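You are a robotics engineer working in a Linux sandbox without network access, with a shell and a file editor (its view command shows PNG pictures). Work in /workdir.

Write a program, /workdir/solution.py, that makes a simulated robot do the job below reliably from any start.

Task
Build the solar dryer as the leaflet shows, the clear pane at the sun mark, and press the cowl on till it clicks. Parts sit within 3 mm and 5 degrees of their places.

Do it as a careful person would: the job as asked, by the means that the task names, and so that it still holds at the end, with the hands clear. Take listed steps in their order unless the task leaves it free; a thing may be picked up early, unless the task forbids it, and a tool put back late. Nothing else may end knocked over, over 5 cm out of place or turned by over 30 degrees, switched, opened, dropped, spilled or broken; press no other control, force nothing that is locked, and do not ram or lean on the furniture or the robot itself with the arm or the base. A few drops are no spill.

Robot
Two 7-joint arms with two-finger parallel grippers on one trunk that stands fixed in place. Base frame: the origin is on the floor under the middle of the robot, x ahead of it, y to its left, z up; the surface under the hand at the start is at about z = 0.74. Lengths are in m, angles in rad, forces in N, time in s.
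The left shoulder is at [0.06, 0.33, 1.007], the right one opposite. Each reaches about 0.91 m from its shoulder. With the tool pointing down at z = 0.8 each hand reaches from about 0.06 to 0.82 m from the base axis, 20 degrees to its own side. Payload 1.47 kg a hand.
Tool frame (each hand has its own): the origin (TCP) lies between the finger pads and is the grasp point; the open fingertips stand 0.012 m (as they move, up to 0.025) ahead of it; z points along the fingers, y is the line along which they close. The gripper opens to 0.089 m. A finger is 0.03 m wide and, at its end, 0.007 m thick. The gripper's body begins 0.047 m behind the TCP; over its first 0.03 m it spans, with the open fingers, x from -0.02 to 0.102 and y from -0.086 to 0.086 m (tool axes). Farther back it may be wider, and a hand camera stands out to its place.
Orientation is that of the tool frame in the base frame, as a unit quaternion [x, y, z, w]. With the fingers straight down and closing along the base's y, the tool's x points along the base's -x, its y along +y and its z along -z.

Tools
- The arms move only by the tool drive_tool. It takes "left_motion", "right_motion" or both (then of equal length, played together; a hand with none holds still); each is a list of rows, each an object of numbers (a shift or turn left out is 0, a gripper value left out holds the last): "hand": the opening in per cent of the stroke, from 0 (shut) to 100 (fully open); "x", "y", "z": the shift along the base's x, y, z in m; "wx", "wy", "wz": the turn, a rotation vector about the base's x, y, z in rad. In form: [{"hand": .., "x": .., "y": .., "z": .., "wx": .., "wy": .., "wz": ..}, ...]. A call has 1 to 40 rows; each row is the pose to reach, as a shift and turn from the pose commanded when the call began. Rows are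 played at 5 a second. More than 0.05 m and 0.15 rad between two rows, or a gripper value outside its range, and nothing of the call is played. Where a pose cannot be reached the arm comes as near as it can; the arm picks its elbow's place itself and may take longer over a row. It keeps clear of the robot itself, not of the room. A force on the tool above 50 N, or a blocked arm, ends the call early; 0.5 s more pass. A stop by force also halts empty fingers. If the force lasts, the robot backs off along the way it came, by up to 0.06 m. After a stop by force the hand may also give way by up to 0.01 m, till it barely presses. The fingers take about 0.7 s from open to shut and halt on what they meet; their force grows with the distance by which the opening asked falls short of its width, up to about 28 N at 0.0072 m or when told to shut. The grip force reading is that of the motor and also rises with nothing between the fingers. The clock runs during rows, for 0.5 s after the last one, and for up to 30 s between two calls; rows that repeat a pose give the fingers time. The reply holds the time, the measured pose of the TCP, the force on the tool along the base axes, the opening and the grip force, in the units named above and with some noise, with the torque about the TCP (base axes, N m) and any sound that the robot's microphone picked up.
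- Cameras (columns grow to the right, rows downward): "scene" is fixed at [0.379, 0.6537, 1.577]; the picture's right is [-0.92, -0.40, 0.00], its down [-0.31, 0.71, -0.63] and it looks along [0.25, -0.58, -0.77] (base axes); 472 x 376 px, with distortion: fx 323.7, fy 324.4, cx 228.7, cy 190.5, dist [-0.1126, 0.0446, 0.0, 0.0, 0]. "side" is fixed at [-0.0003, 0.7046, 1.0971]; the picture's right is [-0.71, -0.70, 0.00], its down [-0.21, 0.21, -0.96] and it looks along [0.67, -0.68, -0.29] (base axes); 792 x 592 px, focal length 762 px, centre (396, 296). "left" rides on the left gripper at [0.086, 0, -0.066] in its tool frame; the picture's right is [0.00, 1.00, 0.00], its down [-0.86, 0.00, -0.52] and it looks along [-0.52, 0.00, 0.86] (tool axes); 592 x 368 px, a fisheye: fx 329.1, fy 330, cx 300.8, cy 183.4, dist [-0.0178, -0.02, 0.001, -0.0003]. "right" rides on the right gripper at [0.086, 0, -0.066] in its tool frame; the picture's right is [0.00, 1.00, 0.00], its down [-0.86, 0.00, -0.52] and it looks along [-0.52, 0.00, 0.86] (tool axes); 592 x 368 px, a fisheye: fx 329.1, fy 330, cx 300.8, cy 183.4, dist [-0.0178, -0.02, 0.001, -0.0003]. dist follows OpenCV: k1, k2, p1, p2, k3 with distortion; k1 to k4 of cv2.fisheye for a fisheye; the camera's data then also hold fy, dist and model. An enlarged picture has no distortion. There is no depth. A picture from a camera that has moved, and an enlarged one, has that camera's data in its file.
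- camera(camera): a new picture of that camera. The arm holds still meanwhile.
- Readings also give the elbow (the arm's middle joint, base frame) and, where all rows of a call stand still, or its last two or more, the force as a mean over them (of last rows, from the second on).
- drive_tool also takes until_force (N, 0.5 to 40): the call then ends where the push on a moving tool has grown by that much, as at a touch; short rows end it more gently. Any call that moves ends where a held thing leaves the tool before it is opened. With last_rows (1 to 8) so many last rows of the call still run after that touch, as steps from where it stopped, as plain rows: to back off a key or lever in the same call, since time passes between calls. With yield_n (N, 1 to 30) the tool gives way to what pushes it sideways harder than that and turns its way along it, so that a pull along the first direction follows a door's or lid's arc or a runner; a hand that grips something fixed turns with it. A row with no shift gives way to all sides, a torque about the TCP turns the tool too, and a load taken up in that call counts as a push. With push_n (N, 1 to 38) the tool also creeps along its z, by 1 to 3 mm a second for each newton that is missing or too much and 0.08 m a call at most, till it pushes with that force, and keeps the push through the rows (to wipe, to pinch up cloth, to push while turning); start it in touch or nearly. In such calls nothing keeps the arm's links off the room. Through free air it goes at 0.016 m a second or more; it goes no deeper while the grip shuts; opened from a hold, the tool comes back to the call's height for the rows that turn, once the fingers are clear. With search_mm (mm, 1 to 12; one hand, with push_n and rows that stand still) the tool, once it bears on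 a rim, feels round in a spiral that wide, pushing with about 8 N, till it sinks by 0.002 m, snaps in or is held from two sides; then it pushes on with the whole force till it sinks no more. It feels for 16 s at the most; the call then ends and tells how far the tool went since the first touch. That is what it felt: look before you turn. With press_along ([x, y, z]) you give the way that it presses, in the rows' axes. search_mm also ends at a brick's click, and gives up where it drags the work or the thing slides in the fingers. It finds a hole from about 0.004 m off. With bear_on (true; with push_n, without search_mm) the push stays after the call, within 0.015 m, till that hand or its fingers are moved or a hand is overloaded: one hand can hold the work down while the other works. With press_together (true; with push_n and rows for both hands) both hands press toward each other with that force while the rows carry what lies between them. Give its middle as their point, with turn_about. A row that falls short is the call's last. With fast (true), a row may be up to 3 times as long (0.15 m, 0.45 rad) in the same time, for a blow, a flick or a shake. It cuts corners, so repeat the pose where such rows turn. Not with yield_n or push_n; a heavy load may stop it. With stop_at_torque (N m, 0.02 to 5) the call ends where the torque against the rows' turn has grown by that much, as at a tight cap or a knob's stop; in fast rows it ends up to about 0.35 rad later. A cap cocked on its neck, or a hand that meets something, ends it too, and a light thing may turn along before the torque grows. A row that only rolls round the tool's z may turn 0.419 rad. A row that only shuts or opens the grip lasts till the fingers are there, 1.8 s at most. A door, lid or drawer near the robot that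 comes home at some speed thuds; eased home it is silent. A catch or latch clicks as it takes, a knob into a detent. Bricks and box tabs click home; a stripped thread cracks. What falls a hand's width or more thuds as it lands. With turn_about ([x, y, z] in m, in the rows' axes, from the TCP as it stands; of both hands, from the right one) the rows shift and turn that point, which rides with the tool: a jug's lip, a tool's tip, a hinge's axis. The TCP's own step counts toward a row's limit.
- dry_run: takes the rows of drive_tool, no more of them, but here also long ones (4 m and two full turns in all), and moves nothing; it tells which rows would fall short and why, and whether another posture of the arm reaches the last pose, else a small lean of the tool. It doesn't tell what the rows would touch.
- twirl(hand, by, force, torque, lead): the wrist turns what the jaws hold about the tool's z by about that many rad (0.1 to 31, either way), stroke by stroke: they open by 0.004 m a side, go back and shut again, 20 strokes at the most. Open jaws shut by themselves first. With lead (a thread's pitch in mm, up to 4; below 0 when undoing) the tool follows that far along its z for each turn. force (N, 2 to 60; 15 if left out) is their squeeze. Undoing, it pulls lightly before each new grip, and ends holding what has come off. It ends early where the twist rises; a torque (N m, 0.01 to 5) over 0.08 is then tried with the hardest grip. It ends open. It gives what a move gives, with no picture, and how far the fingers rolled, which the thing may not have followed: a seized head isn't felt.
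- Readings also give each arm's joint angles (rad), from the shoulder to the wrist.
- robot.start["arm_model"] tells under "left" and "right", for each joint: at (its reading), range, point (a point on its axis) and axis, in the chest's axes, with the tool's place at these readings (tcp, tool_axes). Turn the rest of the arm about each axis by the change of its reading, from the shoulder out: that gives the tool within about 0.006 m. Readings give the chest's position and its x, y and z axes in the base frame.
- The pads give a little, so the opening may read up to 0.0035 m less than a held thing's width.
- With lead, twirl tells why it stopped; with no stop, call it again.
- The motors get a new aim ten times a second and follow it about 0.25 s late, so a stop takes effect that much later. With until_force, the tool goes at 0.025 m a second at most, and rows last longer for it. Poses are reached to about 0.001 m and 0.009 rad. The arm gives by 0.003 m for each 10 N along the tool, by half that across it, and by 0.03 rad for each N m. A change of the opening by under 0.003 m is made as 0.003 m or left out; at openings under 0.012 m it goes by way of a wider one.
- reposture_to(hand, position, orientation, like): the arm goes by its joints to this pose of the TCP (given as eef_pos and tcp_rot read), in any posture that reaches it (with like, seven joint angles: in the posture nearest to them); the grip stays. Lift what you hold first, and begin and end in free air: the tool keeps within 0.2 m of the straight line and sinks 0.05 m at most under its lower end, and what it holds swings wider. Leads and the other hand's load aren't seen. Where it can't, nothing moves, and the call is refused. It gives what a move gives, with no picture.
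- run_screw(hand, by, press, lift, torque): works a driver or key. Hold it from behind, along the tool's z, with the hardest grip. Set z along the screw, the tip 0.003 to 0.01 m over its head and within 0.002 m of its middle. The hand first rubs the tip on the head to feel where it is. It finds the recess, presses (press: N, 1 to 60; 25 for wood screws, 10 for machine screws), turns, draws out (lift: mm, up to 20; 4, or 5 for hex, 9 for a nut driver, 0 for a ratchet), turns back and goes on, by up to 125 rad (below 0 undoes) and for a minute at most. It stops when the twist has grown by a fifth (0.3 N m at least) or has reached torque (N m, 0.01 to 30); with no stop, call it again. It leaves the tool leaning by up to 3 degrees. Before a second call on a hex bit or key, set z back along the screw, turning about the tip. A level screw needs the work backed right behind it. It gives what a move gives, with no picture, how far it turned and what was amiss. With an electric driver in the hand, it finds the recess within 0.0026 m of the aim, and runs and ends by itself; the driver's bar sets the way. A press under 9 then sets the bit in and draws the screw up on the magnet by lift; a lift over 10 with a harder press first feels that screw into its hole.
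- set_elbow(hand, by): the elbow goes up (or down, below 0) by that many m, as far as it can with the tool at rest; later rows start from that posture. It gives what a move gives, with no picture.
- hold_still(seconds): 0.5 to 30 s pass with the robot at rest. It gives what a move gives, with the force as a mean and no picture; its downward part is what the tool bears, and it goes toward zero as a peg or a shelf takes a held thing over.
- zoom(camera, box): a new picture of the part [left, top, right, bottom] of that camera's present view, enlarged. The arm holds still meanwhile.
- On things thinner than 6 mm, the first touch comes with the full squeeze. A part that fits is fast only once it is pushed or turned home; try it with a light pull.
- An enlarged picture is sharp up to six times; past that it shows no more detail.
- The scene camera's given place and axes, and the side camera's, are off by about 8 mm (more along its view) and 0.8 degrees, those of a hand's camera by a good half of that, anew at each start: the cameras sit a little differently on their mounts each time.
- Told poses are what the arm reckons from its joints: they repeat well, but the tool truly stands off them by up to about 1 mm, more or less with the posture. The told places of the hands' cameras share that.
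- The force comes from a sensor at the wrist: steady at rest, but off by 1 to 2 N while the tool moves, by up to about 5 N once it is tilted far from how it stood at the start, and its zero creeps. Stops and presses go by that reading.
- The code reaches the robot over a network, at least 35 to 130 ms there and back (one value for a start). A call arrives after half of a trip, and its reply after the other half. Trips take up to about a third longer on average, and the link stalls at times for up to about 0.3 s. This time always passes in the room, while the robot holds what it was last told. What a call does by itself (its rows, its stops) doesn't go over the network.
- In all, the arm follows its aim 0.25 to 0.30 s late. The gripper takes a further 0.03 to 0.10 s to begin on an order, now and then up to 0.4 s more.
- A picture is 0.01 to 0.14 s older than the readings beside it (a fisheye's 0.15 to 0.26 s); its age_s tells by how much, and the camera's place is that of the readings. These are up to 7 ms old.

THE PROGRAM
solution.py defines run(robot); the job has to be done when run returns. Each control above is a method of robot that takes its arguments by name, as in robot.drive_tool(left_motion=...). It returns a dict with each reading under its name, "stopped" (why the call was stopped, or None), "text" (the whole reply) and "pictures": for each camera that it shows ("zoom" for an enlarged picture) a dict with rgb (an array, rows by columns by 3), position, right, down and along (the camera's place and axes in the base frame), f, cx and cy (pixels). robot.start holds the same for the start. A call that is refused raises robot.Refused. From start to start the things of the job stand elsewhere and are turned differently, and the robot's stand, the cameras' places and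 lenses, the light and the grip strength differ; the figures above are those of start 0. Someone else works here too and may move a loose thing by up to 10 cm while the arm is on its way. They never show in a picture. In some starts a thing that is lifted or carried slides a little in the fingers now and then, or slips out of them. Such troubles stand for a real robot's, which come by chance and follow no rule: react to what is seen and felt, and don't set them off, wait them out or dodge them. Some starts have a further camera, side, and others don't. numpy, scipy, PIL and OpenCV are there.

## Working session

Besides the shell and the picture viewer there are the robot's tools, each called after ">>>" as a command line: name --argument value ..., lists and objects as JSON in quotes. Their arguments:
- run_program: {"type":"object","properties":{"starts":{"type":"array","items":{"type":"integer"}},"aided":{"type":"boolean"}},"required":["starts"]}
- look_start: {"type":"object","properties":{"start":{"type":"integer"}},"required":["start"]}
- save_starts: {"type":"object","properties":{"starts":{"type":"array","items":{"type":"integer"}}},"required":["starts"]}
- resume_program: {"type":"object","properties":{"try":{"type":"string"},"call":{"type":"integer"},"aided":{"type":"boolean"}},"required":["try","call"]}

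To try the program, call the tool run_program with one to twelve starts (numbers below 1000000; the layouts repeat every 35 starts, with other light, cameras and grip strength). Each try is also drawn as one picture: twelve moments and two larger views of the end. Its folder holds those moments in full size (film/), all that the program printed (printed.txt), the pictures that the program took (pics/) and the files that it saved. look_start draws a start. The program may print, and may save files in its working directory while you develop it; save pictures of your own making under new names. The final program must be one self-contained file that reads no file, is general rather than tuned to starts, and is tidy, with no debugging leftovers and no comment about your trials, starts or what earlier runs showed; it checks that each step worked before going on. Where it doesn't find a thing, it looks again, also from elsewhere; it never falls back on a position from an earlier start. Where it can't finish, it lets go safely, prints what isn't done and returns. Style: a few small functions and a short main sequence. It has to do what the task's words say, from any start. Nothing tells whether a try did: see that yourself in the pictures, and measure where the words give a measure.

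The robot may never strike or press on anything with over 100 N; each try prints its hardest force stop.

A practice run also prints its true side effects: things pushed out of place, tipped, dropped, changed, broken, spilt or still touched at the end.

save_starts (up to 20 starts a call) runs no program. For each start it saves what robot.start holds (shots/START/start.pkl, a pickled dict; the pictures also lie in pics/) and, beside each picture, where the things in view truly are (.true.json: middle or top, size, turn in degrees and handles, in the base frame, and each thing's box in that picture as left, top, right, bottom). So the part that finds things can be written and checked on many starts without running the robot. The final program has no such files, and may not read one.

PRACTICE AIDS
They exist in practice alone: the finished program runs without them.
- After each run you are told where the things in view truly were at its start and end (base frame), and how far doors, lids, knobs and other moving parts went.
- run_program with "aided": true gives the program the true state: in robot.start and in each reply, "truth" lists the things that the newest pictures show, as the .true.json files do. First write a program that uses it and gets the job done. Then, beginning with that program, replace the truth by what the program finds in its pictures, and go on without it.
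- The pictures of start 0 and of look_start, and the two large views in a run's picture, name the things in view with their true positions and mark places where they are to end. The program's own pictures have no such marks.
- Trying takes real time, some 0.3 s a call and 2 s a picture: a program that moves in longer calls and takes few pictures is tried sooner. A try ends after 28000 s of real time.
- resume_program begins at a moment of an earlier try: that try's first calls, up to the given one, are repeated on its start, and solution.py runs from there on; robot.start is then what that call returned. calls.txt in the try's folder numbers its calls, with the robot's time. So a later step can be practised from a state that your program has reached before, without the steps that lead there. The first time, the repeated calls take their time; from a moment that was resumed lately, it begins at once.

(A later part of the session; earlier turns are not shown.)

View /workdir/dev/m.png

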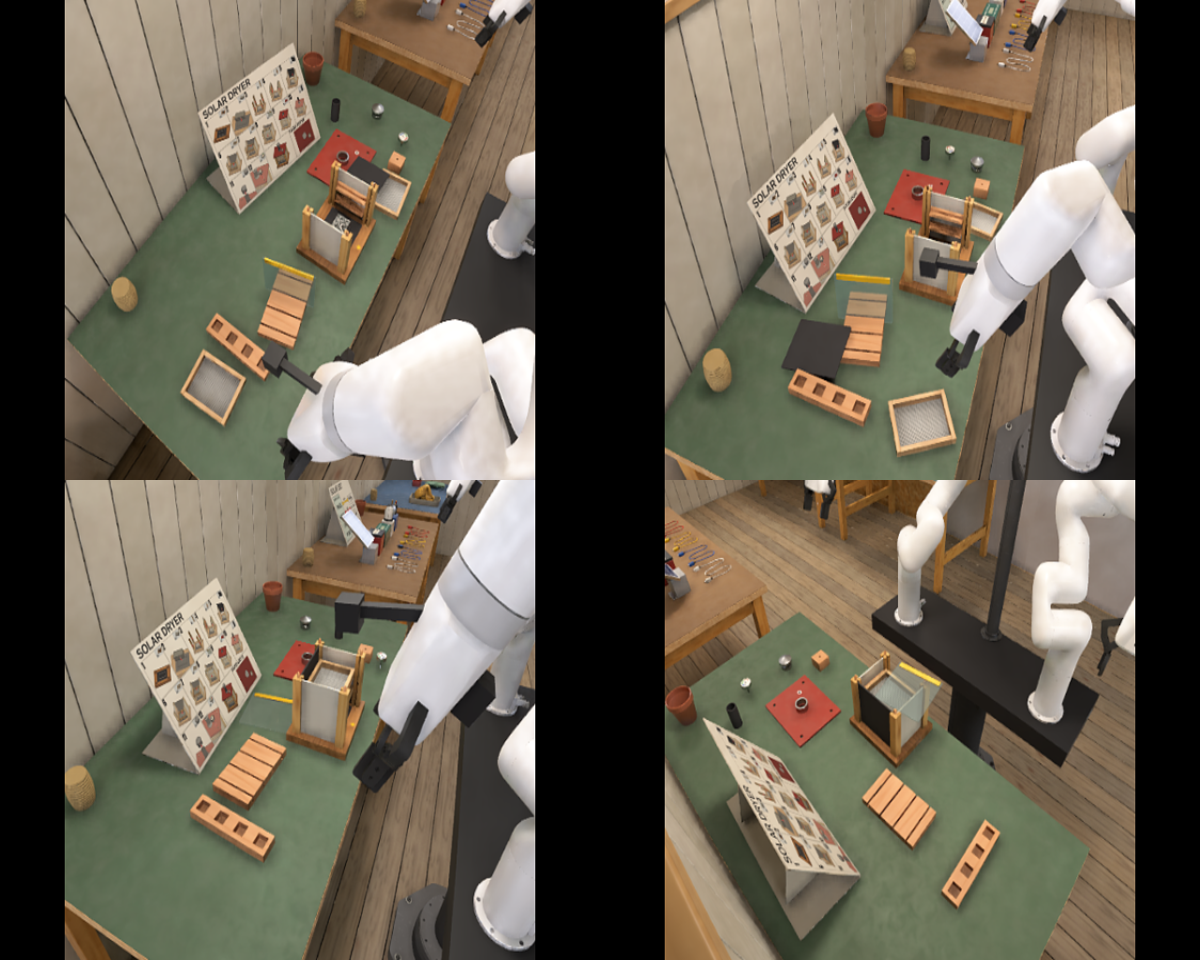

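```bash
cd /workdir && dev/build.sh && wc -l src/*.py solution.py && cat src/1_core.py src/2_parts.py
```

```text
2311 solution.py
   143 src/1_core.py
   269 src/2_parts.py
   122 src/3_vision.py
   107 src/4_search.py
   199 src/5_arm.py
   193 src/6_bench.py
   171 src/6_fallen.py
   356 src/7_plan.py
   649 src/8_steps.py
  2311 solution.py
  4520 total
"""Builds the solar dryer in the order of its leaflet, guided by the two hand cameras and by touch."""
import contextlib
import functools
import itertools
import time
from types import SimpleNamespace

import cv2
import numpy as np
from scipy.ndimage import map_coordinates
from scipy.optimize import least_squares
from scipy.spatial import ConvexHull
from scipy.spatial.transform import Rotation

TABLE = 0.74
MM = 0.001
STROKE = 0.089
UP = np.array([0.0, 0.0, 1.0])


class Trouble(Exception):
    """A step did not work."""


# ---------------------------------------------------------------- poses (4 x 4 matrices)

def pose(p=(0, 0, 0), w=(0, 0, 0)):
    T = np.eye(4)
    T[:3, :3] = cv2.Rodrigues(np.array(w, float))[0]
    T[:3, 3] = p
    return T


def flat(x=0.0, y=0.0, z=0.0, yaw=0.0):
    return pose((x, y, z), (0, 0, np.radians(yaw)))


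def tool(p, heading, tilt):
    """Fingers down, tilted toward the heading (degrees), with the camera on the upper side."""
    return flat(*p, heading) @ pose(w=(0, -np.radians(tilt), 0)) @ np.diag([1.0, -1, -1, 1])


def shifted(T, d):
    return pose(d) @ T


def raised(T, by):
    return shifted(T, UP * by)


def backed(T, by):
    """A tool pose taken back from a grip: as steeply upward as the fingers can slide off."""
    way = UP - T[:3, 1] * T[2, 1]
    return shifted(T, by * way / np.linalg.norm(way))


def inv(T):
    return np.linalg.inv(T)


def apply(T, points):
    return np.asarray(points, float) @ T[:3, :3].T + T[:3, 3]


def turn_between(A, B):
    return Rotation.from_matrix(B[:3, :3] @ A[:3, :3].T).as_rotvec()


def turned(point, degrees):
    """A turn by this rotation vector about the point."""
    return pose(point, np.radians(degrees)) @ pose(-np.array(point))


def between(A, B, part):
    T = pose(w=turn_between(A, B) * part) @ A
    T[:3, 3] = A[:3, 3] + (B[:3, 3] - A[:3, 3]) * part
    return T


def angle(A, B):
    return np.degrees(np.linalg.norm(turn_between(A, B)))


def yaw_of(T):
    return np.degrees(np.arctan2(T[1, 0], T[0, 0]))


def heading_of(T):
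    """The yaw that a tool has when it is swung down the shortest way."""
    return np.degrees(np.arctan2(T[1, 0] + T[0, 1], T[0, 0] - T[1, 1]))


def lean_of(T):
    return np.degrees(np.arccos(np.clip(T[2, 2], -1, 1)))


def distance(A, B):
    return np.linalg.norm(A[:3, 3] - B[:3, 3])


def wrapped(degrees, period=360):
    return (degrees + period / 2) % period - period / 2


# ---------------------------------------------------------------- pictures

class View:
    """A hand camera's picture, with the lens and the place that it was taken from."""

    def __init__(self, picture, arm):
        self.lens, self.arm = picture, arm
        self.image = np.asarray(picture["rgb"], np.float32)
        self.told = pose(picture["position"])
        axes = np.array([picture["right"], picture["down"], picture["along"]]).T
        self.told[:3, :3] = Rotation.from_matrix(axes).as_matrix()
        self.hands = []

    @property
    def eye(self):
        return self.told @ self.arm.eye_error

    def project(self, points, eye=None):
        eye, lens = self.eye if eye is None else eye, self.lens
        c = (points - eye[:3, 3]) @ eye[:3, :3]
        xy = c[..., :2] / np.maximum(c[..., 2:], 1e-3)
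        if lens.get("model") == "fisheye":
            r = np.linalg.norm(xy, axis=-1, keepdims=True) + 1e-9
            a = np.minimum(np.arctan(r), 1.3)
            xy = xy / r * a * np.polyval([*lens["dist"][3::-1], 1], a * a)
        return xy * [lens["f"], lens.get("fy", lens["f"])] + [lens["cx"] - 0.5, lens["cy"] - 0.5]

    def inside(self, uv, border=3):
        return ((uv > border) & (uv < np.array(self.image.shape[1::-1]) - 1 - border)).all(-1)

    def paint(self, canvas, points, value):
        """Fills what a convex body covers in the picture."""
        if apply(inv(self.eye), points)[:, 2].min() > 0.01:
            cv2.fillConvexPoly(canvas, cv2.convexHull(self.project(points).astype(np.int32)), value)

    def sample(self, uv, image=None):
        uv = uv.astype(np.float32)
        return cv2.remap(self.image if image is None else image, uv[..., 0], uv[..., 1], cv2.INTER_LINEAR,
                         borderMode=cv2.BORDER_REPLICATE)


# ---------------------------------------------------------------- shapes (given in mm, kept in m)

def span(size):
    return (-size, size) if np.isscalar(size) else size


def box(x, y, z):
    return np.array(list(itertools.product(span(x), span(y), span(z))), float)


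def drum(radius, z, x=0, y=0):
    return np.vstack([ring(radius, level, x, y, 12)[:, :3] for level in z])


def line(a, b, pitch=5):
    """Points along an edge, each with the edge's direction."""
    a, b = np.array(a, float), np.array(b, float)
    length = np.linalg.norm(b - a)
    count = int(np.clip(length / pitch, 2, 16))
    parts = (np.arange(count)[:, None] + 0.75) / (count + 0.5)
    return np.hstack([a + (b - a) * parts, np.tile((b - a) / length, (count, 1))])


def path(corners, z, pitch=5):
    return np.vstack([line((*a, z), (*b, z), pitch) for a, b in zip(corners, corners[1:])])


def outline(x, y, z):
    (x0, x1), (y0, y1) = span(x), span(y)
    return path([(x0, y0), (x1, y0), (x1, y1), (x0, y1), (x0, y0)], z)


def uprights(x, y, z):
    return np.vstack([line((a, b, z[0]), (a, b, z[1])) for a in span(x) for b in span(y)])


def wire(x, y, z):
    return np.vstack([outline(x, y, z[0]), outline(x, y, z[1]), uprights(x, y, z)])


def ring(radius, z, x=0, y=0, count=32, arc=(0, 360)):
    a = np.radians(np.linspace(*arc, count, endpoint=False))
    return np.c_[x + radius * np.cos(a), y + radius * np.sin(a), z + 0 * a, -np.sin(a), np.cos(a), 0 * a]


def patch(x, y, z, count=4):
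    return np.array(list(itertools.product(np.linspace(*span(x), count), np.linspace(*span(y), count), [z])))


class Solid:
    """A convex body: its tint, the planes that bound it and points along its edges."""

    def __init__(self, corners, tint):
        corners, self.tint = np.asarray(corners) * MM, tint
        hull = ConvexHull(corners)
        self.planes, self.area = np.unique(hull.equations.round(6), axis=0), hull.area
        pairs = {tuple(sorted(pair)) for face in hull.simplices for pair in itertools.combinations(face, 2)}
        self.points = np.unique(np.vstack([
            np.linspace(corners[a], corners[b], 2 + int(np.linalg.norm(corners[a] - corners[b]) / 0.01))
            for a, b in pairs]).round(6), axis=0)

    def heights(self, points):
        return points @ self.planes[:, :3].T + self.planes[:, 3]

    def hides(self, points, eye, grown):
        a, b = self.heights(points) - grown, self.heights(eye) - grown
        part = a / (a - b + 1e-12)
        enters, leaves = np.where(a > 0, part, 0).max(1), np.where(b > 0, part, 1).min(1)
        return (enters < leaves) & ~((a > 0) & (b > 0)).any(1)


class Shape:
    """A kind of thing: its solids (the first `clear` hide nothing), edges, round walls and patches of colour.

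    It is the same in `ways` turns about its upright (0: in all); in `alike` turns only its marks tell them apart.
    The tints are those of the first solid and of the others."""

    def __init__(self, name, solids, edges=(), drums=(), colours=(), tints=("plain",), ways=1, alike=1, marks=(),
                 clear=0):
        self.name, self.drums, self.ways, self.alike = name, np.array(drums, float) * MM, ways, alike
        self.tints, self.solids = tints, [Solid(corners, tints[-1 if k else 0]) for k, corners in enumerate(solids)]
        self.opaque, self.middle = self.solids[clear:], np.mean(solids[0], axis=0) * MM
        self.points = np.vstack([solid.points for solid in self.solids])
        self.corners = box(*zip(self.points.min(0), self.points.max(0)))
        self.height, self.radius = self.points[:, 2].max(), np.linalg.norm(self.points, axis=1).max()
        self.bulk = np.mean(solids[clear], axis=0) * MM
        self.extent = np.linalg.norm(self.points - self.bulk, axis=1).max()
        self.edges = np.vstack([np.zeros((0, 6)), *edges, *marks]) * [MM, MM, MM, 1, 1, 1]
        self.colours = [(colour, points[:, :3] * MM) for colour, points in colours]
        self.marks = Shape(name, solids, marks) if marks else None

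    def edges_from(self, eye):
        """The edges, with the outlines that the round walls have for this eye."""
        edges = [self.edges]
        for (radius, *heights), sign in itertools.product(self.drums, (1, -1)):
            a = np.arctan2(eye[1], eye[0]) + sign * np.arccos(min(1, radius / np.hypot(*eye[:2])))
            edges.append(line(*[(radius * np.cos(a), radius * np.sin(a), z) for z in heights], 0.002))
        return np.vstack(edges)


CORNERS = [(-85, -65), (85, -65), (85, 65), (-85, 65)]
SUN, DIAL_HOLE = (0, -79), (60, -30)
SOCKETS = [((x - 12.55, x + 12.55), (y - 12.55, y + 12.55)) for x, y in CORNERS]
BASE = Shape(
    "base", [box(110, 90, (0, 22)), box(70, 58, (21, 22.3)), box(51, 29.6, (22, 26))],
    [wire(110, 90, (0, 22)), outline(70, 58, 22.6), *[outline(x, y, 22) for x, y in SOCKETS]],
    tints=("wood", "plain"), alike=2, marks=[ring(5.5, 22.2, *SUN, 24)],
    colours=[("wood", outline(103, 84, 22)), ("wood", outline(78, 66, 22)), ("dark", outline(63, 51, 22)),
             ("dark", patch(40, 30, 22)), ("!wood", outline(120, 100, 22))])
STONE = Shape(
    "stone", [box(44.7, 23.8, (0.8, 21.2))], [wire(44.7, 23.8, (0.8, 21.2))], ways=2,
    colours=[("speckled", patch(41, 20, 22, 5)), ("!speckled", outline(53, 32, 22))])
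GROOVES = [line((x, y, 20), (x, y, 154), 12) for x, y in ((12, -2.8), (12, 2.8), (-2.8, 12), (2.8, 12))]
NOTCH = [(12, -2.8), (6, -2.8), (6, 2.8), (12, 2.8)]
POST = Shape(
    "post", [box(12, 12, (0, 154)), drum(3.6, (154, 166))],
    [path([(12, -2.8), (12, -12), (-12, -12), (-12, 12), (-2.8, 12)], 154), path([(12, 2.8), (12, 12), (2.8, 12)], 154),
     uprights(12, 12, (0, 154)), outline(12, 12, 0), *GROOVES], [(3.9, 154, 163)],
    tints=("wood",), alike=4, marks=[path(NOTCH, 154, 1.3), path([(y, x) for x, y in NOTCH], 154, 1.3)],
    colours=[("wood", patch(7, 7, 154, 3)), ("wood", patch(7, 7, 84, 3))])
RUNNERS = (43.5, 88)
WALL = Shape(
    "runner wall", [box(58, 2, (0, 136)), *[box(51, (2, 22), (z - 7.5, z)) for z in RUNNERS],
                    *[box(51, (2, 11.7), (z, z + 8)) for z in RUNNERS]],
    [wire(58, 2, (0, 136)), *[line((-42, y, z + dz), (42, y, z + dz), 10) for z in RUNNERS
                              for y, dz in ((22, 0), (22, -7.5), (11.7, 0), (11.7, 8), (2, 8), (2, -7.5))],
     *[line((x, 2, z + dz), (x, 22, z + dz)) for x in (-51, 51) for z in RUNNERS for dz in (0, -7.5)]],
    colours=[("white", line((-52, 0, 136), (52, 0, 136)))], tints=("plain", "wood"))
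PANEL = Shape(
    "black panel", [box(78, 2, (0, 136))], [wire(78, 2, (0, 136))], ways=2,
    colours=[("dark", line((-72, 0, 130), (72, 0, 130)))])
PANE = Shape(
    "clear pane", [box(78, 2, (0, 136)), box(72, 2.3, (122, 136))],
    [wire(72, 2.3, (122, 136)), wire(78, 2, (0, 136))[::2],
     *[line((x, y, 122), (x, y, 136), 1.2) for x in (-72, 72) for y in (-2.3, 2.3)],
     *[line((x, -2.3, 136), (x, 2.3, 136), 0.6) for x in (-72, 72)]], ways=2, clear=1,
    colours=[("yellow", line((-68, 0, 130), (68, 0, 130)))], tints=("yellow",))
SIEVE = Shape(
    "sieve", [box(71.7, 56.2, (0, 3)), *[box(71.7, y, (0, 18)) for y in ((-56.2, -46.2), (46.2, 56.2))],
              *[box(x, 56.2, (0, 18)) for x in ((-71.7, -61.7), (61.7, 71.7))]],
    [wire(71.7, 56.2, (0, 18)), outline(61.7, 46.2, 18)], ways=2, tints=("plain", "wood"),
    colours=[("wood", outline(66.7, 51.2, 18)), ("grey", outline(50, 35, 18)), ("green", outline(84, 68, 18))])
SIEVE.middle = SIEVE.corners.mean(0)
ROOF = Shape(
    "roof", [box(110, 90, (0, 6)), drum(23, (6, 26))],
    [wire(110, 90, (0, 6)), ring(22.4, 26), ring(18.5, 26), *[ring(5.3, 6, x, y, 12) for x, y in CORNERS]],
    [(23, 6, 26)],
    [("red", outline(103, 83, 6)), ("red", outline(45, 45, 6)), ("!red", outline(118, 98, 6)),
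     ("!red", ring(20, 26))], tints=("red", "plain"), alike=2, marks=[ring(8, 6.3, *DIAL_HOLE, 24)])
PIPE = Shape(
    "pipe", [drum(17, (0, 70))], [ring(17, 0), ring(17, 70), ring(13.5, 70)], [(17, 0, 70)], ways=0,
    colours=[*[("black", ring(11, z, count=8)) for z in (10, 40, 70)], ("green", ring(27, 70)), ("green", ring(27, 10))])
END_FOR_END = turned(PIPE.middle, (180, 0, 0))
COWL = Shape(
    "cowl", [np.vstack([drum(25, (22.5, 30.5)), [0, 0, 41]]), drum(21, (0, 22.5))],
    [ring(25, 30.5, count=64), ring(25, 22.5), ring(21, 0), ring(18, 0)], [(25, 22.5, 30.5), (21, 0, 11)], ways=0,
    colours=[("grey", ring(8, 36)), ("grey", ring(21, 31)), ("!grey", ring(31, 28))])
THERMOMETER = Shape(
    "thermometer", [np.vstack([drum(19, (28, 39.3)), drum(16.8, [41])]), drum(2.5, (0, 28))],
    [ring(16.8, 41), ring(2, 41, count=8), ring(19, 39.3), ring(19, 28.5)], [(19, 28.5, 39.3), (2.2, 4, 28), (2.2, 5, 27)],
    [("white", ring(6.5, 41)), ("!green", ring(15, 41)), ("!grey", ring(23.5, 39)), ("green", ring(28, 30))],
    alike=72, marks=[*[ring(radius, 41, arc=(-25, 210)) for radius in (10.7, 14)],
                     *[line(*[ring(r, 41, arc=(a, a))[0, :3] for r in (11, 13.7)], 0.6) for a in (-30, 50, 130, 210)]])
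ROUND = (PIPE, COWL, THERMOMETER)
STAND = Shape(
    "stand", [box(105, 25, (0, 18))], [wire(105, 25, (0, 18))], tints=("wood",),
    colours=[("wood", outline(99, 19, 18)), ("green", outline(118, 38, 18))])
RACK = Shape(
    "rack", [box(54, 96, (0, 22))], [wire(54, 96, (0, 22))], tints=("wood",),
    colours=[("wood", patch(46, 88, 22, 6)), ("!wood", outline(66, 122, 22))])
STAND_SLOTS = [(POST, flat(x * MM, 0, 0.006)) for x in (-82.5, -27.5, 27.5, 82.5)]
RACK_SLOTS = [(shape, flat(0, y * MM, 0.006, yaw) @ pose(w=(np.radians(lean), 0, 0))) for shape, y, yaw, lean in (
    (WALL, -71.3, 180, -3.5), (PANE, -24, 0, 1.4), (PANEL, 24, 0, 1.4), (WALL, 71.3, 0, -3.5))]


@functools.cache
def hand_shape(width):
    """The gripper at this opening, in its tool frame; its camera is left out of what hides things."""
    half = width / MM / 2
    tip = fingertip(width) / MM
    solids = [box((30, 110), 20, (-98, -62)), np.vstack([box(24, 52, (-46, -45)), box(38, 52, (-155, -90))]),
              box((-58, -33), 18, (-119, -80)), drum(42, (-270, -155))]
    for sign in ([1, 1, 1], [1, -1, 1]):
        solids += [box(16, (half, half + 7), (tip - 10, tip)) * sign,
                   box(16, (half, half + 14), (tip - 42, tip - 10)) * sign,
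                   np.vstack([box(12, (half, half + 20), (tip - 42, tip - 38)),
                              box(12, (20, 58 + 0.65 * half), (tip - 95, tip - 64))]) * sign]
    return Shape("hand", solids, clear=1)


def fingertip(width):
    """How far the fingertips stand ahead of the TCP."""
    return np.sqrt(0.055 ** 2 - (width / 2 - 0.0085) ** 2) - 0.0288


class Thing:
    """A shape at a pose. It goes along with its carrier, if it has one."""

    def __init__(self, shape, local=None, carrier=None, origin=None):
        self.shape, self.carrier, self.local = shape, carrier, np.eye(4) if local is None else local
        self.origin = origin
        self.seat = self.grip = self.width = self.last_seen = None

    @property
    def pose(self):
        return self.carrier.pose @ self.local if self.carrier else self.local

    @pose.setter
    def pose(self, T):
        self.local = inv(self.carrier.pose) @ T if self.carrier else T

    @property
    def corners(self):
        return apply(self.pose, self.shape.corners)

    @property
    def middle(self):
        return apply(self.pose, self.shape.middle)

    @property
    def stands(self):
        """Whether it is upright on the table."""
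        return lean_of(self.pose) < 3 and abs(self.pose[2, 3] - TABLE) < 0.003

    @property
    def lost(self):
        return self.pose[2, 3] < TABLE / 2

    def forget(self):
        self.last_seen = self.last_seen if self.lost else self.pose
        self.carrier, self.local = None, np.eye(4)

    def attach(self, carrier):
        T, self.carrier = self.pose, carrier
        self.pose = T

    @property
    def root(self):
        return self.carrier.root if self.carrier else self

    def rides_on(self, other):
        return self is other or bool(self.carrier and self.carrier.rides_on(other))

    def hides(self, points, eye, grown):
        back = inv(self.pose)
        points, eye = apply(back, points), apply(back, eye)
        return np.any([solid.hides(points, eye, grown) for solid in self.shape.opaque], axis=0)

    def covers(self, points, margin):
        """Which of these points lie over or under the thing."""
        xy, corners = apply(inv(self.pose), points)[..., :2], self.shape.corners[:, :2]
        return ((xy > corners[0] - margin) & (xy < corners[-1] + margin)).all(-1)

    def gap_to(self, points, far=0.05):
        """About how near the nearest of these points is, up to `far`."""
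        points, corners = apply(inv(self.pose), points), self.shape.corners
        points = points[((points > corners[0] - far) & (points < corners[-1] + far)).all(1)]
        return min(solid.heights(points).max(1).min(initial=far) for solid in self.shape.solids)

    def gap(self, other):
        if self.shape.radius + other.shape.radius + 0.05 < distance(self.pose, other.pose):
            return 0.05
        return min(a.gap_to(apply(b.pose, b.shape.points)) for a, b in ((self, other), (other, self)))


def hand_at(T, width):
    return Thing(hand_shape(round(np.clip(width, 0, STROKE), 3)), T)
```

```bash
cd /workdir && cat src/3_vision.py src/4_search.py src/5_arm.py
```

```text
# ---------------------------------------------------------------- fitting a shape to the edges in pictures

def edges_in_sight(things, scene, eye):
    """The edge points of these things that nothing hides from the eye, and their directions."""
    edges = [(thing.pose, thing.shape.edges_from(apply(inv(thing.pose), eye))) for thing in things]
    points = np.vstack([apply(T, e[:, :3]) for T, e in edges])
    directions = np.vstack([e[:, 3:] @ T[:3, :3].T for T, e in edges])
    rays = (points - eye) / np.linalg.norm(points - eye, axis=1, keepdims=True)
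    seen = np.abs((rays * directions).sum(1)) < 0.99
    for thing in {*things, *scene}:
        seen[seen] = ~thing.hides(points[seen], eye, -0.0003 if thing in things else 0.001)
    return points[seen], directions[seen]


def edge_profiles(view, things, scene, about, reach):
    """For each edge point in the picture: how it moves with a twist, and the contrast across it.

    Both are counted in pixels, or in steps of 0.4 mm where the pixels are finer than that."""
    points, directions = edges_in_sight(things, scene + view.hands, view.eye[:3, 3])
    uv = view.project(points)
    points, directions, uv = (a[view.inside(uv)] for a in (points, directions, uv))
    if not len(uv):
        return np.zeros((0, 6)), np.zeros((0, 4 * reach + 1))
    slope = np.stack([view.project(points + 1e-5 * axis) - uv for axis in np.eye(3)], -1) / 1e-5
    along = np.einsum("nij,nj->ni", slope, directions)
    along /= np.linalg.norm(along, axis=1, keepdims=True)
    across = along[:, ::-1] * [-1, 1]
    slope = np.einsum("ni,nij->nj", across, slope)
    unit = np.maximum(1, 0.0004 * np.linalg.norm(slope, axis=1, keepdims=True))
    along, across, slope = along * unit, across * unit, slope / unit
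    moves = np.hstack([slope @ about[:3, :3], np.cross(points - about[:3, 3], slope) @ about[:3, :3]])
    steps = np.arange(-2 * reach - 2, 2 * reach + 3)[None, :, None] / 2
    strip = np.mean([view.sample((uv + k * along)[:, None] + steps * across[:, None]) for k in range(-3, 4)], axis=0)
    contrast = np.linalg.norm(strip[:, 4:] - strip[:, :-4], axis=2)
    return moves, contrast / (2 * np.median(contrast) + 3)


def best_twist(moves, contrast, spread):
    """The twist within the spread that lays the most edge points on contrast."""
    random, reach = np.random.default_rng(0), contrast.shape[1] // 2
    strength = (contrast ** 2 / (contrast ** 2 + 4)).astype(np.float32)
    leaders, rows = np.zeros((1, 6)), np.arange(len(moves))
    for scale in (1, 0.2, 0.07):
        twists = leaders[random.integers(len(leaders), size=3000)] + random.uniform(-scale, scale, (3000, 6)) * spread
        twists[0] = leaders[0]
        shifts = 2 * twists @ moves.T
        blur = 1 + 2 * int(0.1 * scale * np.abs(moves * spread).sum(1).mean())
        columns = np.clip(np.rint(shifts).astype(int) + reach, 0, 2 * reach)
        score = cv2.dilate(strength, np.ones((1, blur)))[rows, columns].mean(1)
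        leaders = twists[np.argsort(0.01 * ((twists / spread) ** 2).sum(1) - score)[:12]]
    return leaders[0]


def nearest_edges(contrast):
    """The offset (pixels) of the nearest clear edge in each profile, and whether there is one."""
    offsets = (np.arange(1, contrast.shape[1] - 1) - contrast.shape[1] // 2) / 2
    before, here, after = contrast[:, :-2], contrast[:, 1:-1], contrast[:, 2:]
    peaks = np.where((here >= before) & (here > after), np.minimum(here, 6), 0)
    rows, best = np.arange(len(here)), np.argmax(peaks / (1 + (offsets / 1.5) ** 2), 1)
    a, b, c = before[rows, best], here[rows, best], after[rows, best]
    return offsets[best] + np.clip((a - c) / (a - 2 * b + c - 1e-9), -1, 1) / 4, peaks[rows, best] > 1.2


def all_profiles(views, things, scene, about, reach):
    return [np.vstack(part) for part in zip(*[edge_profiles(view, things, scene, about, reach) for view in views])]


def agreement(views, things, scene):
    """About the share of the edge points in sight that lie on an edge in the pictures."""
    offsets, clear = nearest_edges(all_profiles(views, things, scene, np.eye(4), 4)[1])
    return (clear / (1 + offsets ** 4)).sum() / (len(clear) + 10)


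def fit(views, thing, scene, spread, about=None, riders=False):
    """Moves the thing onto its edges, by up to the spread (mm, degrees) along the axes of `about`."""
    things = [thing] + [t for t in scene if riders and t is not thing and t.rides_on(thing)]
    spread = np.r_[np.array(spread[:3]) * MM, np.radians(spread[3:])] + 1e-6
    about = thing.pose if about is None else about
    first, twist = inv(about) @ thing.pose, np.zeros(6)

    def profiles(reach):
        thing.pose = about @ pose(twist[:3], twist[3:]) @ first
        return all_profiles(views, things, scene, about @ pose(twist[:3]), reach)

    widest = np.abs(profiles(1)[0] * spread).sum(1).max(initial=0)
    for scale in (1, 0.25):
        moves, contrast = profiles(int(np.clip(scale * widest, 3, 120)))
        if len(moves) < 12:
            return 0.0
        twist += best_twist(moves, contrast, spread * scale)
    for slack in (1.5, 1.0, 0.6, 0.5, 0.5):
        moves, contrast = profiles(4)
        offsets, clear = nearest_edges(contrast)
        weighted = moves.T * clear / (1 + (offsets / slack) ** 2) ** 2
        prior = 4 / spread ** 2
        twist += np.linalg.solve(weighted @ moves + np.diag(prior), weighted @ offsets - prior * twist)
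    thing.pose = about @ pose(twist[:3], twist[3:]) @ first
    return agreement(views, things, scene)


def likeliest(thing, poses, score):
    """Tries the thing at each pose, and leaves it as it was when the score was highest. Returns that score."""
    tried = []
    for T in poses:
        thing.pose = T
        tried.append((score(), thing.pose))
    best, thing.pose = max(tried, key=lambda each: each[0])
    return best


def turn_right_way(views, thing, scene):
    """Turns a thing to the way round that its marks show, if they show it clearly."""
    if not thing.shape.marks:
        return
    others = [other for other in scene if other is not thing]
    poses = [thing.pose @ flat(yaw=360 * k / thing.shape.alike) for k in range(thing.shape.alike)]
    scores = [agreement(views, [Thing(thing.shape.marks, T)], others) for T in poses]
    margin = 0.04 if thing.shape is THERMOMETER and np.ptp(scores) > 0.15 else 0.2 * scores[0] + 0.08
    if max(scores) > scores[0] + margin:
        thing.pose = poses[np.argmax(scores)]


# ---------------------------------------------------------------- searching by colour

def ramp(x, zero, one):
    return np.clip((x - zero) / (one - zero), 0, 1)


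def colour_maps(view):
    """How well each pixel fits each colour, judged against the green of the table, and whether a hand covers it."""
    logs = np.log(cv2.GaussianBlur(view.image, (0, 0), 0.7) + 4)
    soft = cv2.GaussianBlur(logs, (0, 0), 0.8)
    greenness = 2 * soft[..., 1] - soft[..., 0] - soft[..., 2]
    r, g, b = np.moveaxis(soft - np.median(soft[greenness > np.percentile(greenness, 85)], axis=0), -1, 0)
    light, r, b = (r + g + b) / 3, r - g, b - g
    grain = cv2.GaussianBlur(np.abs(logs - cv2.GaussianBlur(logs, (0, 0), 2.5)).mean(2), (0, 0), 2.5)
    green, plain = ramp(np.hypot(r, b), 0.17, 0.09), ramp(np.hypot(r - 0.18, b - 0.19), 0.18, 0.1)
    maps = dict(green=green, grey=plain * ramp(light, -0.35, -0.1), white=plain * ramp(light, 0.25, 0.6),
                dark=plain * ramp(light, 0.0, -0.2), black=(1 - green) * ramp(light, -0.45, -0.7),
                speckled=plain * ramp(grain, 0.04, 0.09) * ramp(light, -0.5, -0.2),
                red=ramp(r, 0.55, 0.7) * ramp(b, -0.15, -0.05),
                wood=ramp(r - b, 0.15, 0.28) * ramp(r, 0.72, 0.6) * ramp(b, -0.65, -0.45),
                yellow=ramp(b, -0.35, -0.6), seen=np.ones_like(r))
    maps["plain"] = 1 - np.max([maps[colour] for colour in ("green", "red", "wood", "yellow")], axis=0)
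    for hand in view.hands:
        for solid in hand.shape.opaque:
            view.paint(maps["seen"], apply(hand.pose, solid.points), 0)
    maps["seen"] = cv2.erode(maps["seen"], np.ones((9, 9)), borderValue=0)
    return maps


class Atlas:
    """Level cuts through what some pictures show of a part of the table."""
    CELL, RIM = 0.004, 44

    def __init__(self, views, x=(0.26, 1.02), y=(-0.76, 0.68)):
        self.views, self.maps = views, [colour_maps(view) for view in views]
        rim = self.RIM * self.CELL
        self.grid = np.stack(np.meshgrid(*[np.arange(a - rim, b + rim, self.CELL) for a, b in (x, y)], [TABLE],
                                         indexing="ij"), -1)[:, :, 0].astype(np.float32)

    def samples(self, colour, height):
        """For each picture: how well the colour fits each cell at this height, and whether the cell is seen."""
        cuts = (view.project(self.grid + UP * height) for view in self.views)
        return np.stack([[view.sample(uv, maps[name]) for name in (colour, "seen")]
                         for view, uv, maps in zip(self.views, cuts, self.maps)], axis=1)

    def layer(self, colour, height):
        """The mean fit of a colour ("!" for its absence) over the pictures that see each cell at this height."""
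        if colour[0] == "!":
            return 1 - self.layer(colour[1:], height)
        fits, seen = self.samples(colour, height)
        return ((fits * seen).sum(0) + 0.025) / (seen.sum(0) + 0.05)

    def scores(self, thing, scene):
        """How well the colours of the thing and its riders fit at each cell, and the best turn there."""
        riders = [rider for rider in {thing, *scene} if rider.rides_on(thing)]
        roofs = [rider for rider in riders if rider.shape is ROOF]
        marks = [(colour, apply(inv(thing.pose) @ rider.pose, points))
                 for rider in roofs or riders for colour, points in rider.shape.colours]
        rows, columns = np.array(self.grid.shape[:2]) - 2 * self.RIM
        yaws = np.arange(0, 180 if len(marks) == len(thing.shape.colours) else 360, 4)
        yaws = yaws[:1] if thing.shape in ROUND else yaws
        logs, layers = np.zeros((len(yaws), rows, columns), np.float32), functools.cache(self.layer)
        for colour, points in marks:
            layer = layers(colour, round(points[:, 2].mean(), 3))
            for total, yaw in zip(logs, yaws):
                cells = np.rint(apply(flat(yaw=yaw), points[::1 + len(points) // 33])[:, :2] / self.CELL).astype(int)
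                total += np.log(sum(layer[i:i + rows, j:j + columns] for i, j in cells + self.RIM) / len(cells) + 0.02)
        return np.exp(logs.max(0) / len(marks)), yaws[logs.argmax(0)]

    def search(self, thing, scene, count):
        """The best few places for the thing that no other thing takes up, each with its score."""
        scores, yaws = self.scores(thing, scene)
        places, found = self.grid[self.RIM:-self.RIM, self.RIM:-self.RIM], []
        for other in scene:
            if not other.rides_on(thing) and not other.carrier:
                scores[other.covers(places, 0.0)] = 0
        for _ in range(count):
            cell = np.unravel_index(scores.argmax(), scores.shape)
            found.append((scores[cell], flat(*places[cell], yaws[cell])))
            scores[np.linalg.norm(places - places[cell], axis=-1) < 0.03] = 0
        return found

    def ground(self, scene):
        """Which cells are table, and how high the strange things on them may be (below 0 before the table)."""
        def bare(height):
            return self.samples("green", height).prod(0).max(0) > 0.5

        def opened(mask, size):
            return cv2.morphologyEx(mask.astype(np.uint8), cv2.MORPH_OPEN, np.ones((size, size)))

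        cloth = opened(bare(0), 9)
        table = cv2.fillConvexPoly(0 * cloth, cv2.convexHull(cv2.findNonZero(cloth)), 1)
        strange = cv2.erode(table, np.ones((7, 7))) & ~bare(0)
        for thing in scene:
            strange[thing.covers(self.grid, 0.02)] = 0
        strange, heights = opened(strange, 5), np.zeros(table.shape, np.float32)
        for height in np.arange(0.02, 0.29, 0.02):
            heights[strange > 0] = height
            strange = opened(strange & ~bare(height), 3)
        before = (np.cumsum(cv2.dilate(table, np.ones((5, 5))), axis=0) == 0) & table.any(0)
        return table > 0, np.where(before, np.float32(-0.2), cv2.dilate(heights, np.ones((5, 5))))

    def cells(self, points):
        index = np.rint((points[..., :2] - self.grid[0, 0, :2]) / self.CELL).astype(int)
        return tuple(np.moveaxis(np.clip(index, 0, np.array(self.grid.shape[:2]) - 1), -1, 0))


# ---------------------------------------------------------------- arms

class Arm:
    """One arm: its kinematics, its moves and its camera."""

    def __init__(self, robot, side):
        start = robot.start
        self.robot, self.side, self.reply = robot, side, start
        self.sign = 1 if side == "left" else -1
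        model = start["arm_model"][side]
        chest = pose(start["chest position"])
        self.points = apply(chest, model["point"])
        self.axes = np.array(model["axis"]) / np.linalg.norm(model["axis"], axis=1, keepdims=True)
        self.angles, self.limits = np.array(model["at"]), np.array(model["range"])
        self.first = chest @ pose(model["tcp"], Rotation.from_matrix(np.array(model["tool_axes"]).T).as_rotvec())
        self.eye_error, self.postures = np.eye(4), {}
        self.lens_view = View(start["pictures"][side], self)
        self.mount = inv(self.first) @ self.lens_view.told
        self.aim, self.lag, self.home = self.pose, np.zeros(3), tool((0.35, 0.52 * self.sign, 1.15), 0, 25)

    def reading(self, name):
        return np.array(self.reply[f"{self.side}_{name}"], float)

    @property
    def pose(self):
        return pose(self.reading("eef_pos"), Rotation.from_quat(self.reading("tcp_rot")).as_rotvec())

    @property
    def width(self):
        return float(self.reading("width"))

    @property
    def joints(self):
        return self.reading("joint angles")

    @property
    def load(self):
        return -self.reading("contact_force")[2]

    @property
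    def clicked(self):
        return "click" in self.reply["text"] or "snap" in self.reply["text"]

    @property
    def root(self):
        return self

    def rides_on(self, other):
        return self is other

    def hand(self, T=None, width=None):
        return hand_at(self.pose if T is None else T, self.width if width is None else width)

    def heading_to(self, p):
        return np.degrees(np.arctan2(p[1] - self.points[0, 1], p[0] - self.points[0, 0]))

    def wrist_yaw(self, T):
        """The tool's heading, counted on from the arm's own without passing the wrist's stop."""
        heading = self.heading_to(T[:3, 3] - 0.247 * T[:3, 2])
        return heading + wrapped(heading_of(T) - heading)

    def forward(self, q):
        """The tool's pose and the joints' points and axes at these joint angles."""
        T, points, axes = np.eye(4), [], []
        for point, axis, turn in zip(self.points, self.axes, q - self.angles):
            points.append(T[:3, :3] @ point + T[:3, 3])
            axes.append(T[:3, :3] @ axis)
            joint = pose(w=axis * turn)
            joint[:3, 3] = point - joint[:3, :3] @ point
            T = T @ joint
        return T @ self.first, np.array(points), np.array(axes)

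    def limbs(self, q):
        """Points along the arm from the shoulder to the gripper's body."""
        T, points, axes = self.forward(q)
        joints = [*points[[0, 3, 5]], *(points[5] + np.outer([0.04, -0.04, 0], axes[5])), points[6],
                  T[:3, 3] - 0.16 * T[:3, 2]]
        return np.vstack([np.linspace(a, b, 9) for a, b in zip(joints, joints[1:])])

    def solve(self, T):
        wrist = T[:3, 3] - 0.247 * T[:3, 2]
        if not 0.25 < np.linalg.norm(wrist - self.points[0]) < 0.72 or wrist[0] + self.sign * wrist[1] < 0.1:
            return None
        heading = self.heading_to(wrist)
        q = np.radians([-self.sign * heading, 10, 0, 95, 0, 65, self.sign * (self.wrist_yaw(T) - heading)])
        free = [0, 1, 3, 4, 5, 6]
        for _ in range(20):
            now, points, axes = self.forward(q)
            error = np.r_[T[:3, 3] - now[:3, 3], turn_between(now, T)]
            if np.abs(error).max() < 1e-3:
                play = np.minimum(q - self.limits[:, 0], self.limits[:, 1] - q).min()
                return q if play > 0.25 and q[3] > 0.68 and q[5] > 0.25 else None
            jacobian = np.hstack([np.cross(axes, now[:3, 3] - points), axes]).T
            step = np.linalg.lstsq(jacobian[:, free], error, rcond=1e-3)[0]
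            q[free] += step * min(1, 0.5 / np.abs(step).max())
        return None

    def posture(self, T):
        """Joint angles that reach T with the elbow up and with some play left, or None."""
        key = (T.round(3) + 0.0).tobytes()
        if key not in self.postures:
            self.postures[key] = self.solve(T)
        return self.postures[key]

    def strain(self, *poses):
        """How awkward the worst of these poses is; infinite if one is out of reach."""
        worst = 0.0
        for T in poses:
            q = self.posture(T)
            if q is None:
                return np.inf
            worst = max(worst, 3 * max(0, 1.15 - q[3]) ** 2 + 3 * max(0, q[3] - 2.5) ** 2
                        + 3 * max(0, 0.65 - q[5]) ** 2 + max(0, abs(q[6]) - 1.8) ** 2 / 2)
        return worst

    def move(self, T=None, width=None, step=0.04, force=None, rest=0, **options):
        """Goes straight to T, or till it feels the force. Returns whether it got there."""
        start, T = self.aim, self.aim if T is None else T
        shift, turn = T[:3, 3] - start[:3, 3], turn_between(start, T)
        count = int(max(1, np.ceil(np.linalg.norm(shift) / step), np.ceil(np.linalg.norm(turn) / 0.13)))
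        if count + rest > 40:
            return (self.move(between(start, T, 0.5), width, step, force, 0, **options)
                    and self.move(T, width, step, force, rest, **options))
        rows = [dict(zip(("x", "y", "z", "wx", "wy", "wz"), (np.r_[shift, turn] * min(1, k / count)).tolist()))
                for k in range(1, count + rest + 1)]
        if width is not None:
            rows = [dict(row, hand=float(np.clip(100 * width / STROKE, 0, 100))) for row in rows]
        if force is not None:
            options["until_force"] = force
        self.reply = self.robot.drive_tool(**{f"{self.side}_motion": rows}, **options)
        self.aim = T
        if self.reply["stopped"] and shift.any():
            self.aim = between(start, T, (self.pose[:3, 3] + self.lag - start[:3, 3]) @ shift / (shift @ shift))
        astray = distance(self.aim, self.pose) > 0.008 or angle(self.aim, self.pose) > 3
        if astray:
            self.aim = self.pose
        return not (self.reply["stopped"] or astray)

    def push(self, force):
        """Pushes along the tool with this force. Returns whether something clicked."""
        self.reply = self.robot.drive_tool(**{f"{self.side}_motion": [{"z": 0.0}] * 10}, push_n=force, yield_n=2)
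        self.aim = self.pose
        return self.clicked

    def settle(self):
        self.reply = self.robot.hold_still(seconds=0.5)

    def follow(self, T, **options):
        """As move, but makes up for the lag that steer has found."""
        return self.move(shifted(T, self.lag), **options)

    def steer(self, T, point, **options):
        """Goes to T and corrects till this point of the tool frame is where it should be."""
        for _ in range(4):
            if not self.follow(T, **options):
                return False
            miss = apply(T, point) - apply(self.pose, point)
            self.lag = np.clip(self.lag + 0.8 * miss, -0.003, 0.003)
            if np.linalg.norm(miss[:2]) < 0.0003:
                break
        return True

    def reposture(self, T):
        """Goes to T through free air by the joints, which also brings the elbow back up."""
        q, self.lag = self.posture(T), np.zeros(3)
        if q is None:
            return False
        try:
            self.reply = self.robot.reposture_to(hand=self.side, position=T[:3, 3].tolist(), like=q.tolist(),
                                                 orientation=Rotation.from_matrix(T[:3, :3]).as_quat().tolist())
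        except self.robot.Refused:
            return False
        self.aim = T if distance(T, self.pose) < 0.003 else self.pose
        return self.aim is T

    def sweep(self, T):
        """Goes straight to T, and turns the way round that the joints would."""
        start, goal = self.aim, self.posture(T)
        for part, q in zip((0.25, 0.5, 0.75), [] if goal is None else np.linspace(self.joints, goal, 5)[1:]):
            on_the_way = between(start, T, part)
            on_the_way[:3, :3] = self.forward(q)[0][:3, :3]
            self.move(on_the_way)
        return self.move(T)

    def swing(self, T):
        return self.reposture(T) or self.reposture(self.home) and self.reposture(T) or self.sweep(T)

    def picture(self, points=None):
        """A picture of the whole view, or one enlarged on these points, once the arm has come to rest."""
        time.sleep(0.3)
        if points is None:
            return View(self.robot.camera(camera=self.side)["pictures"][self.side], self)
        size = np.array(self.lens_view.image.shape[1::-1])
        uv = np.clip(self.lens_view.project(points, self.pose @ self.mount @ self.eye_error), 0, size)
        middle, half = (uv.max(0) + uv.min(0)) / 2, np.maximum(np.ptp(uv, axis=0) / 2 + 12, 55)
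        frame = np.r_[np.maximum(middle - half, 0), np.minimum(middle + half, size)].round().astype(int)
        return View(self.robot.zoom(camera=self.side, box=frame.tolist())["pictures"]["zoom"], self)
```

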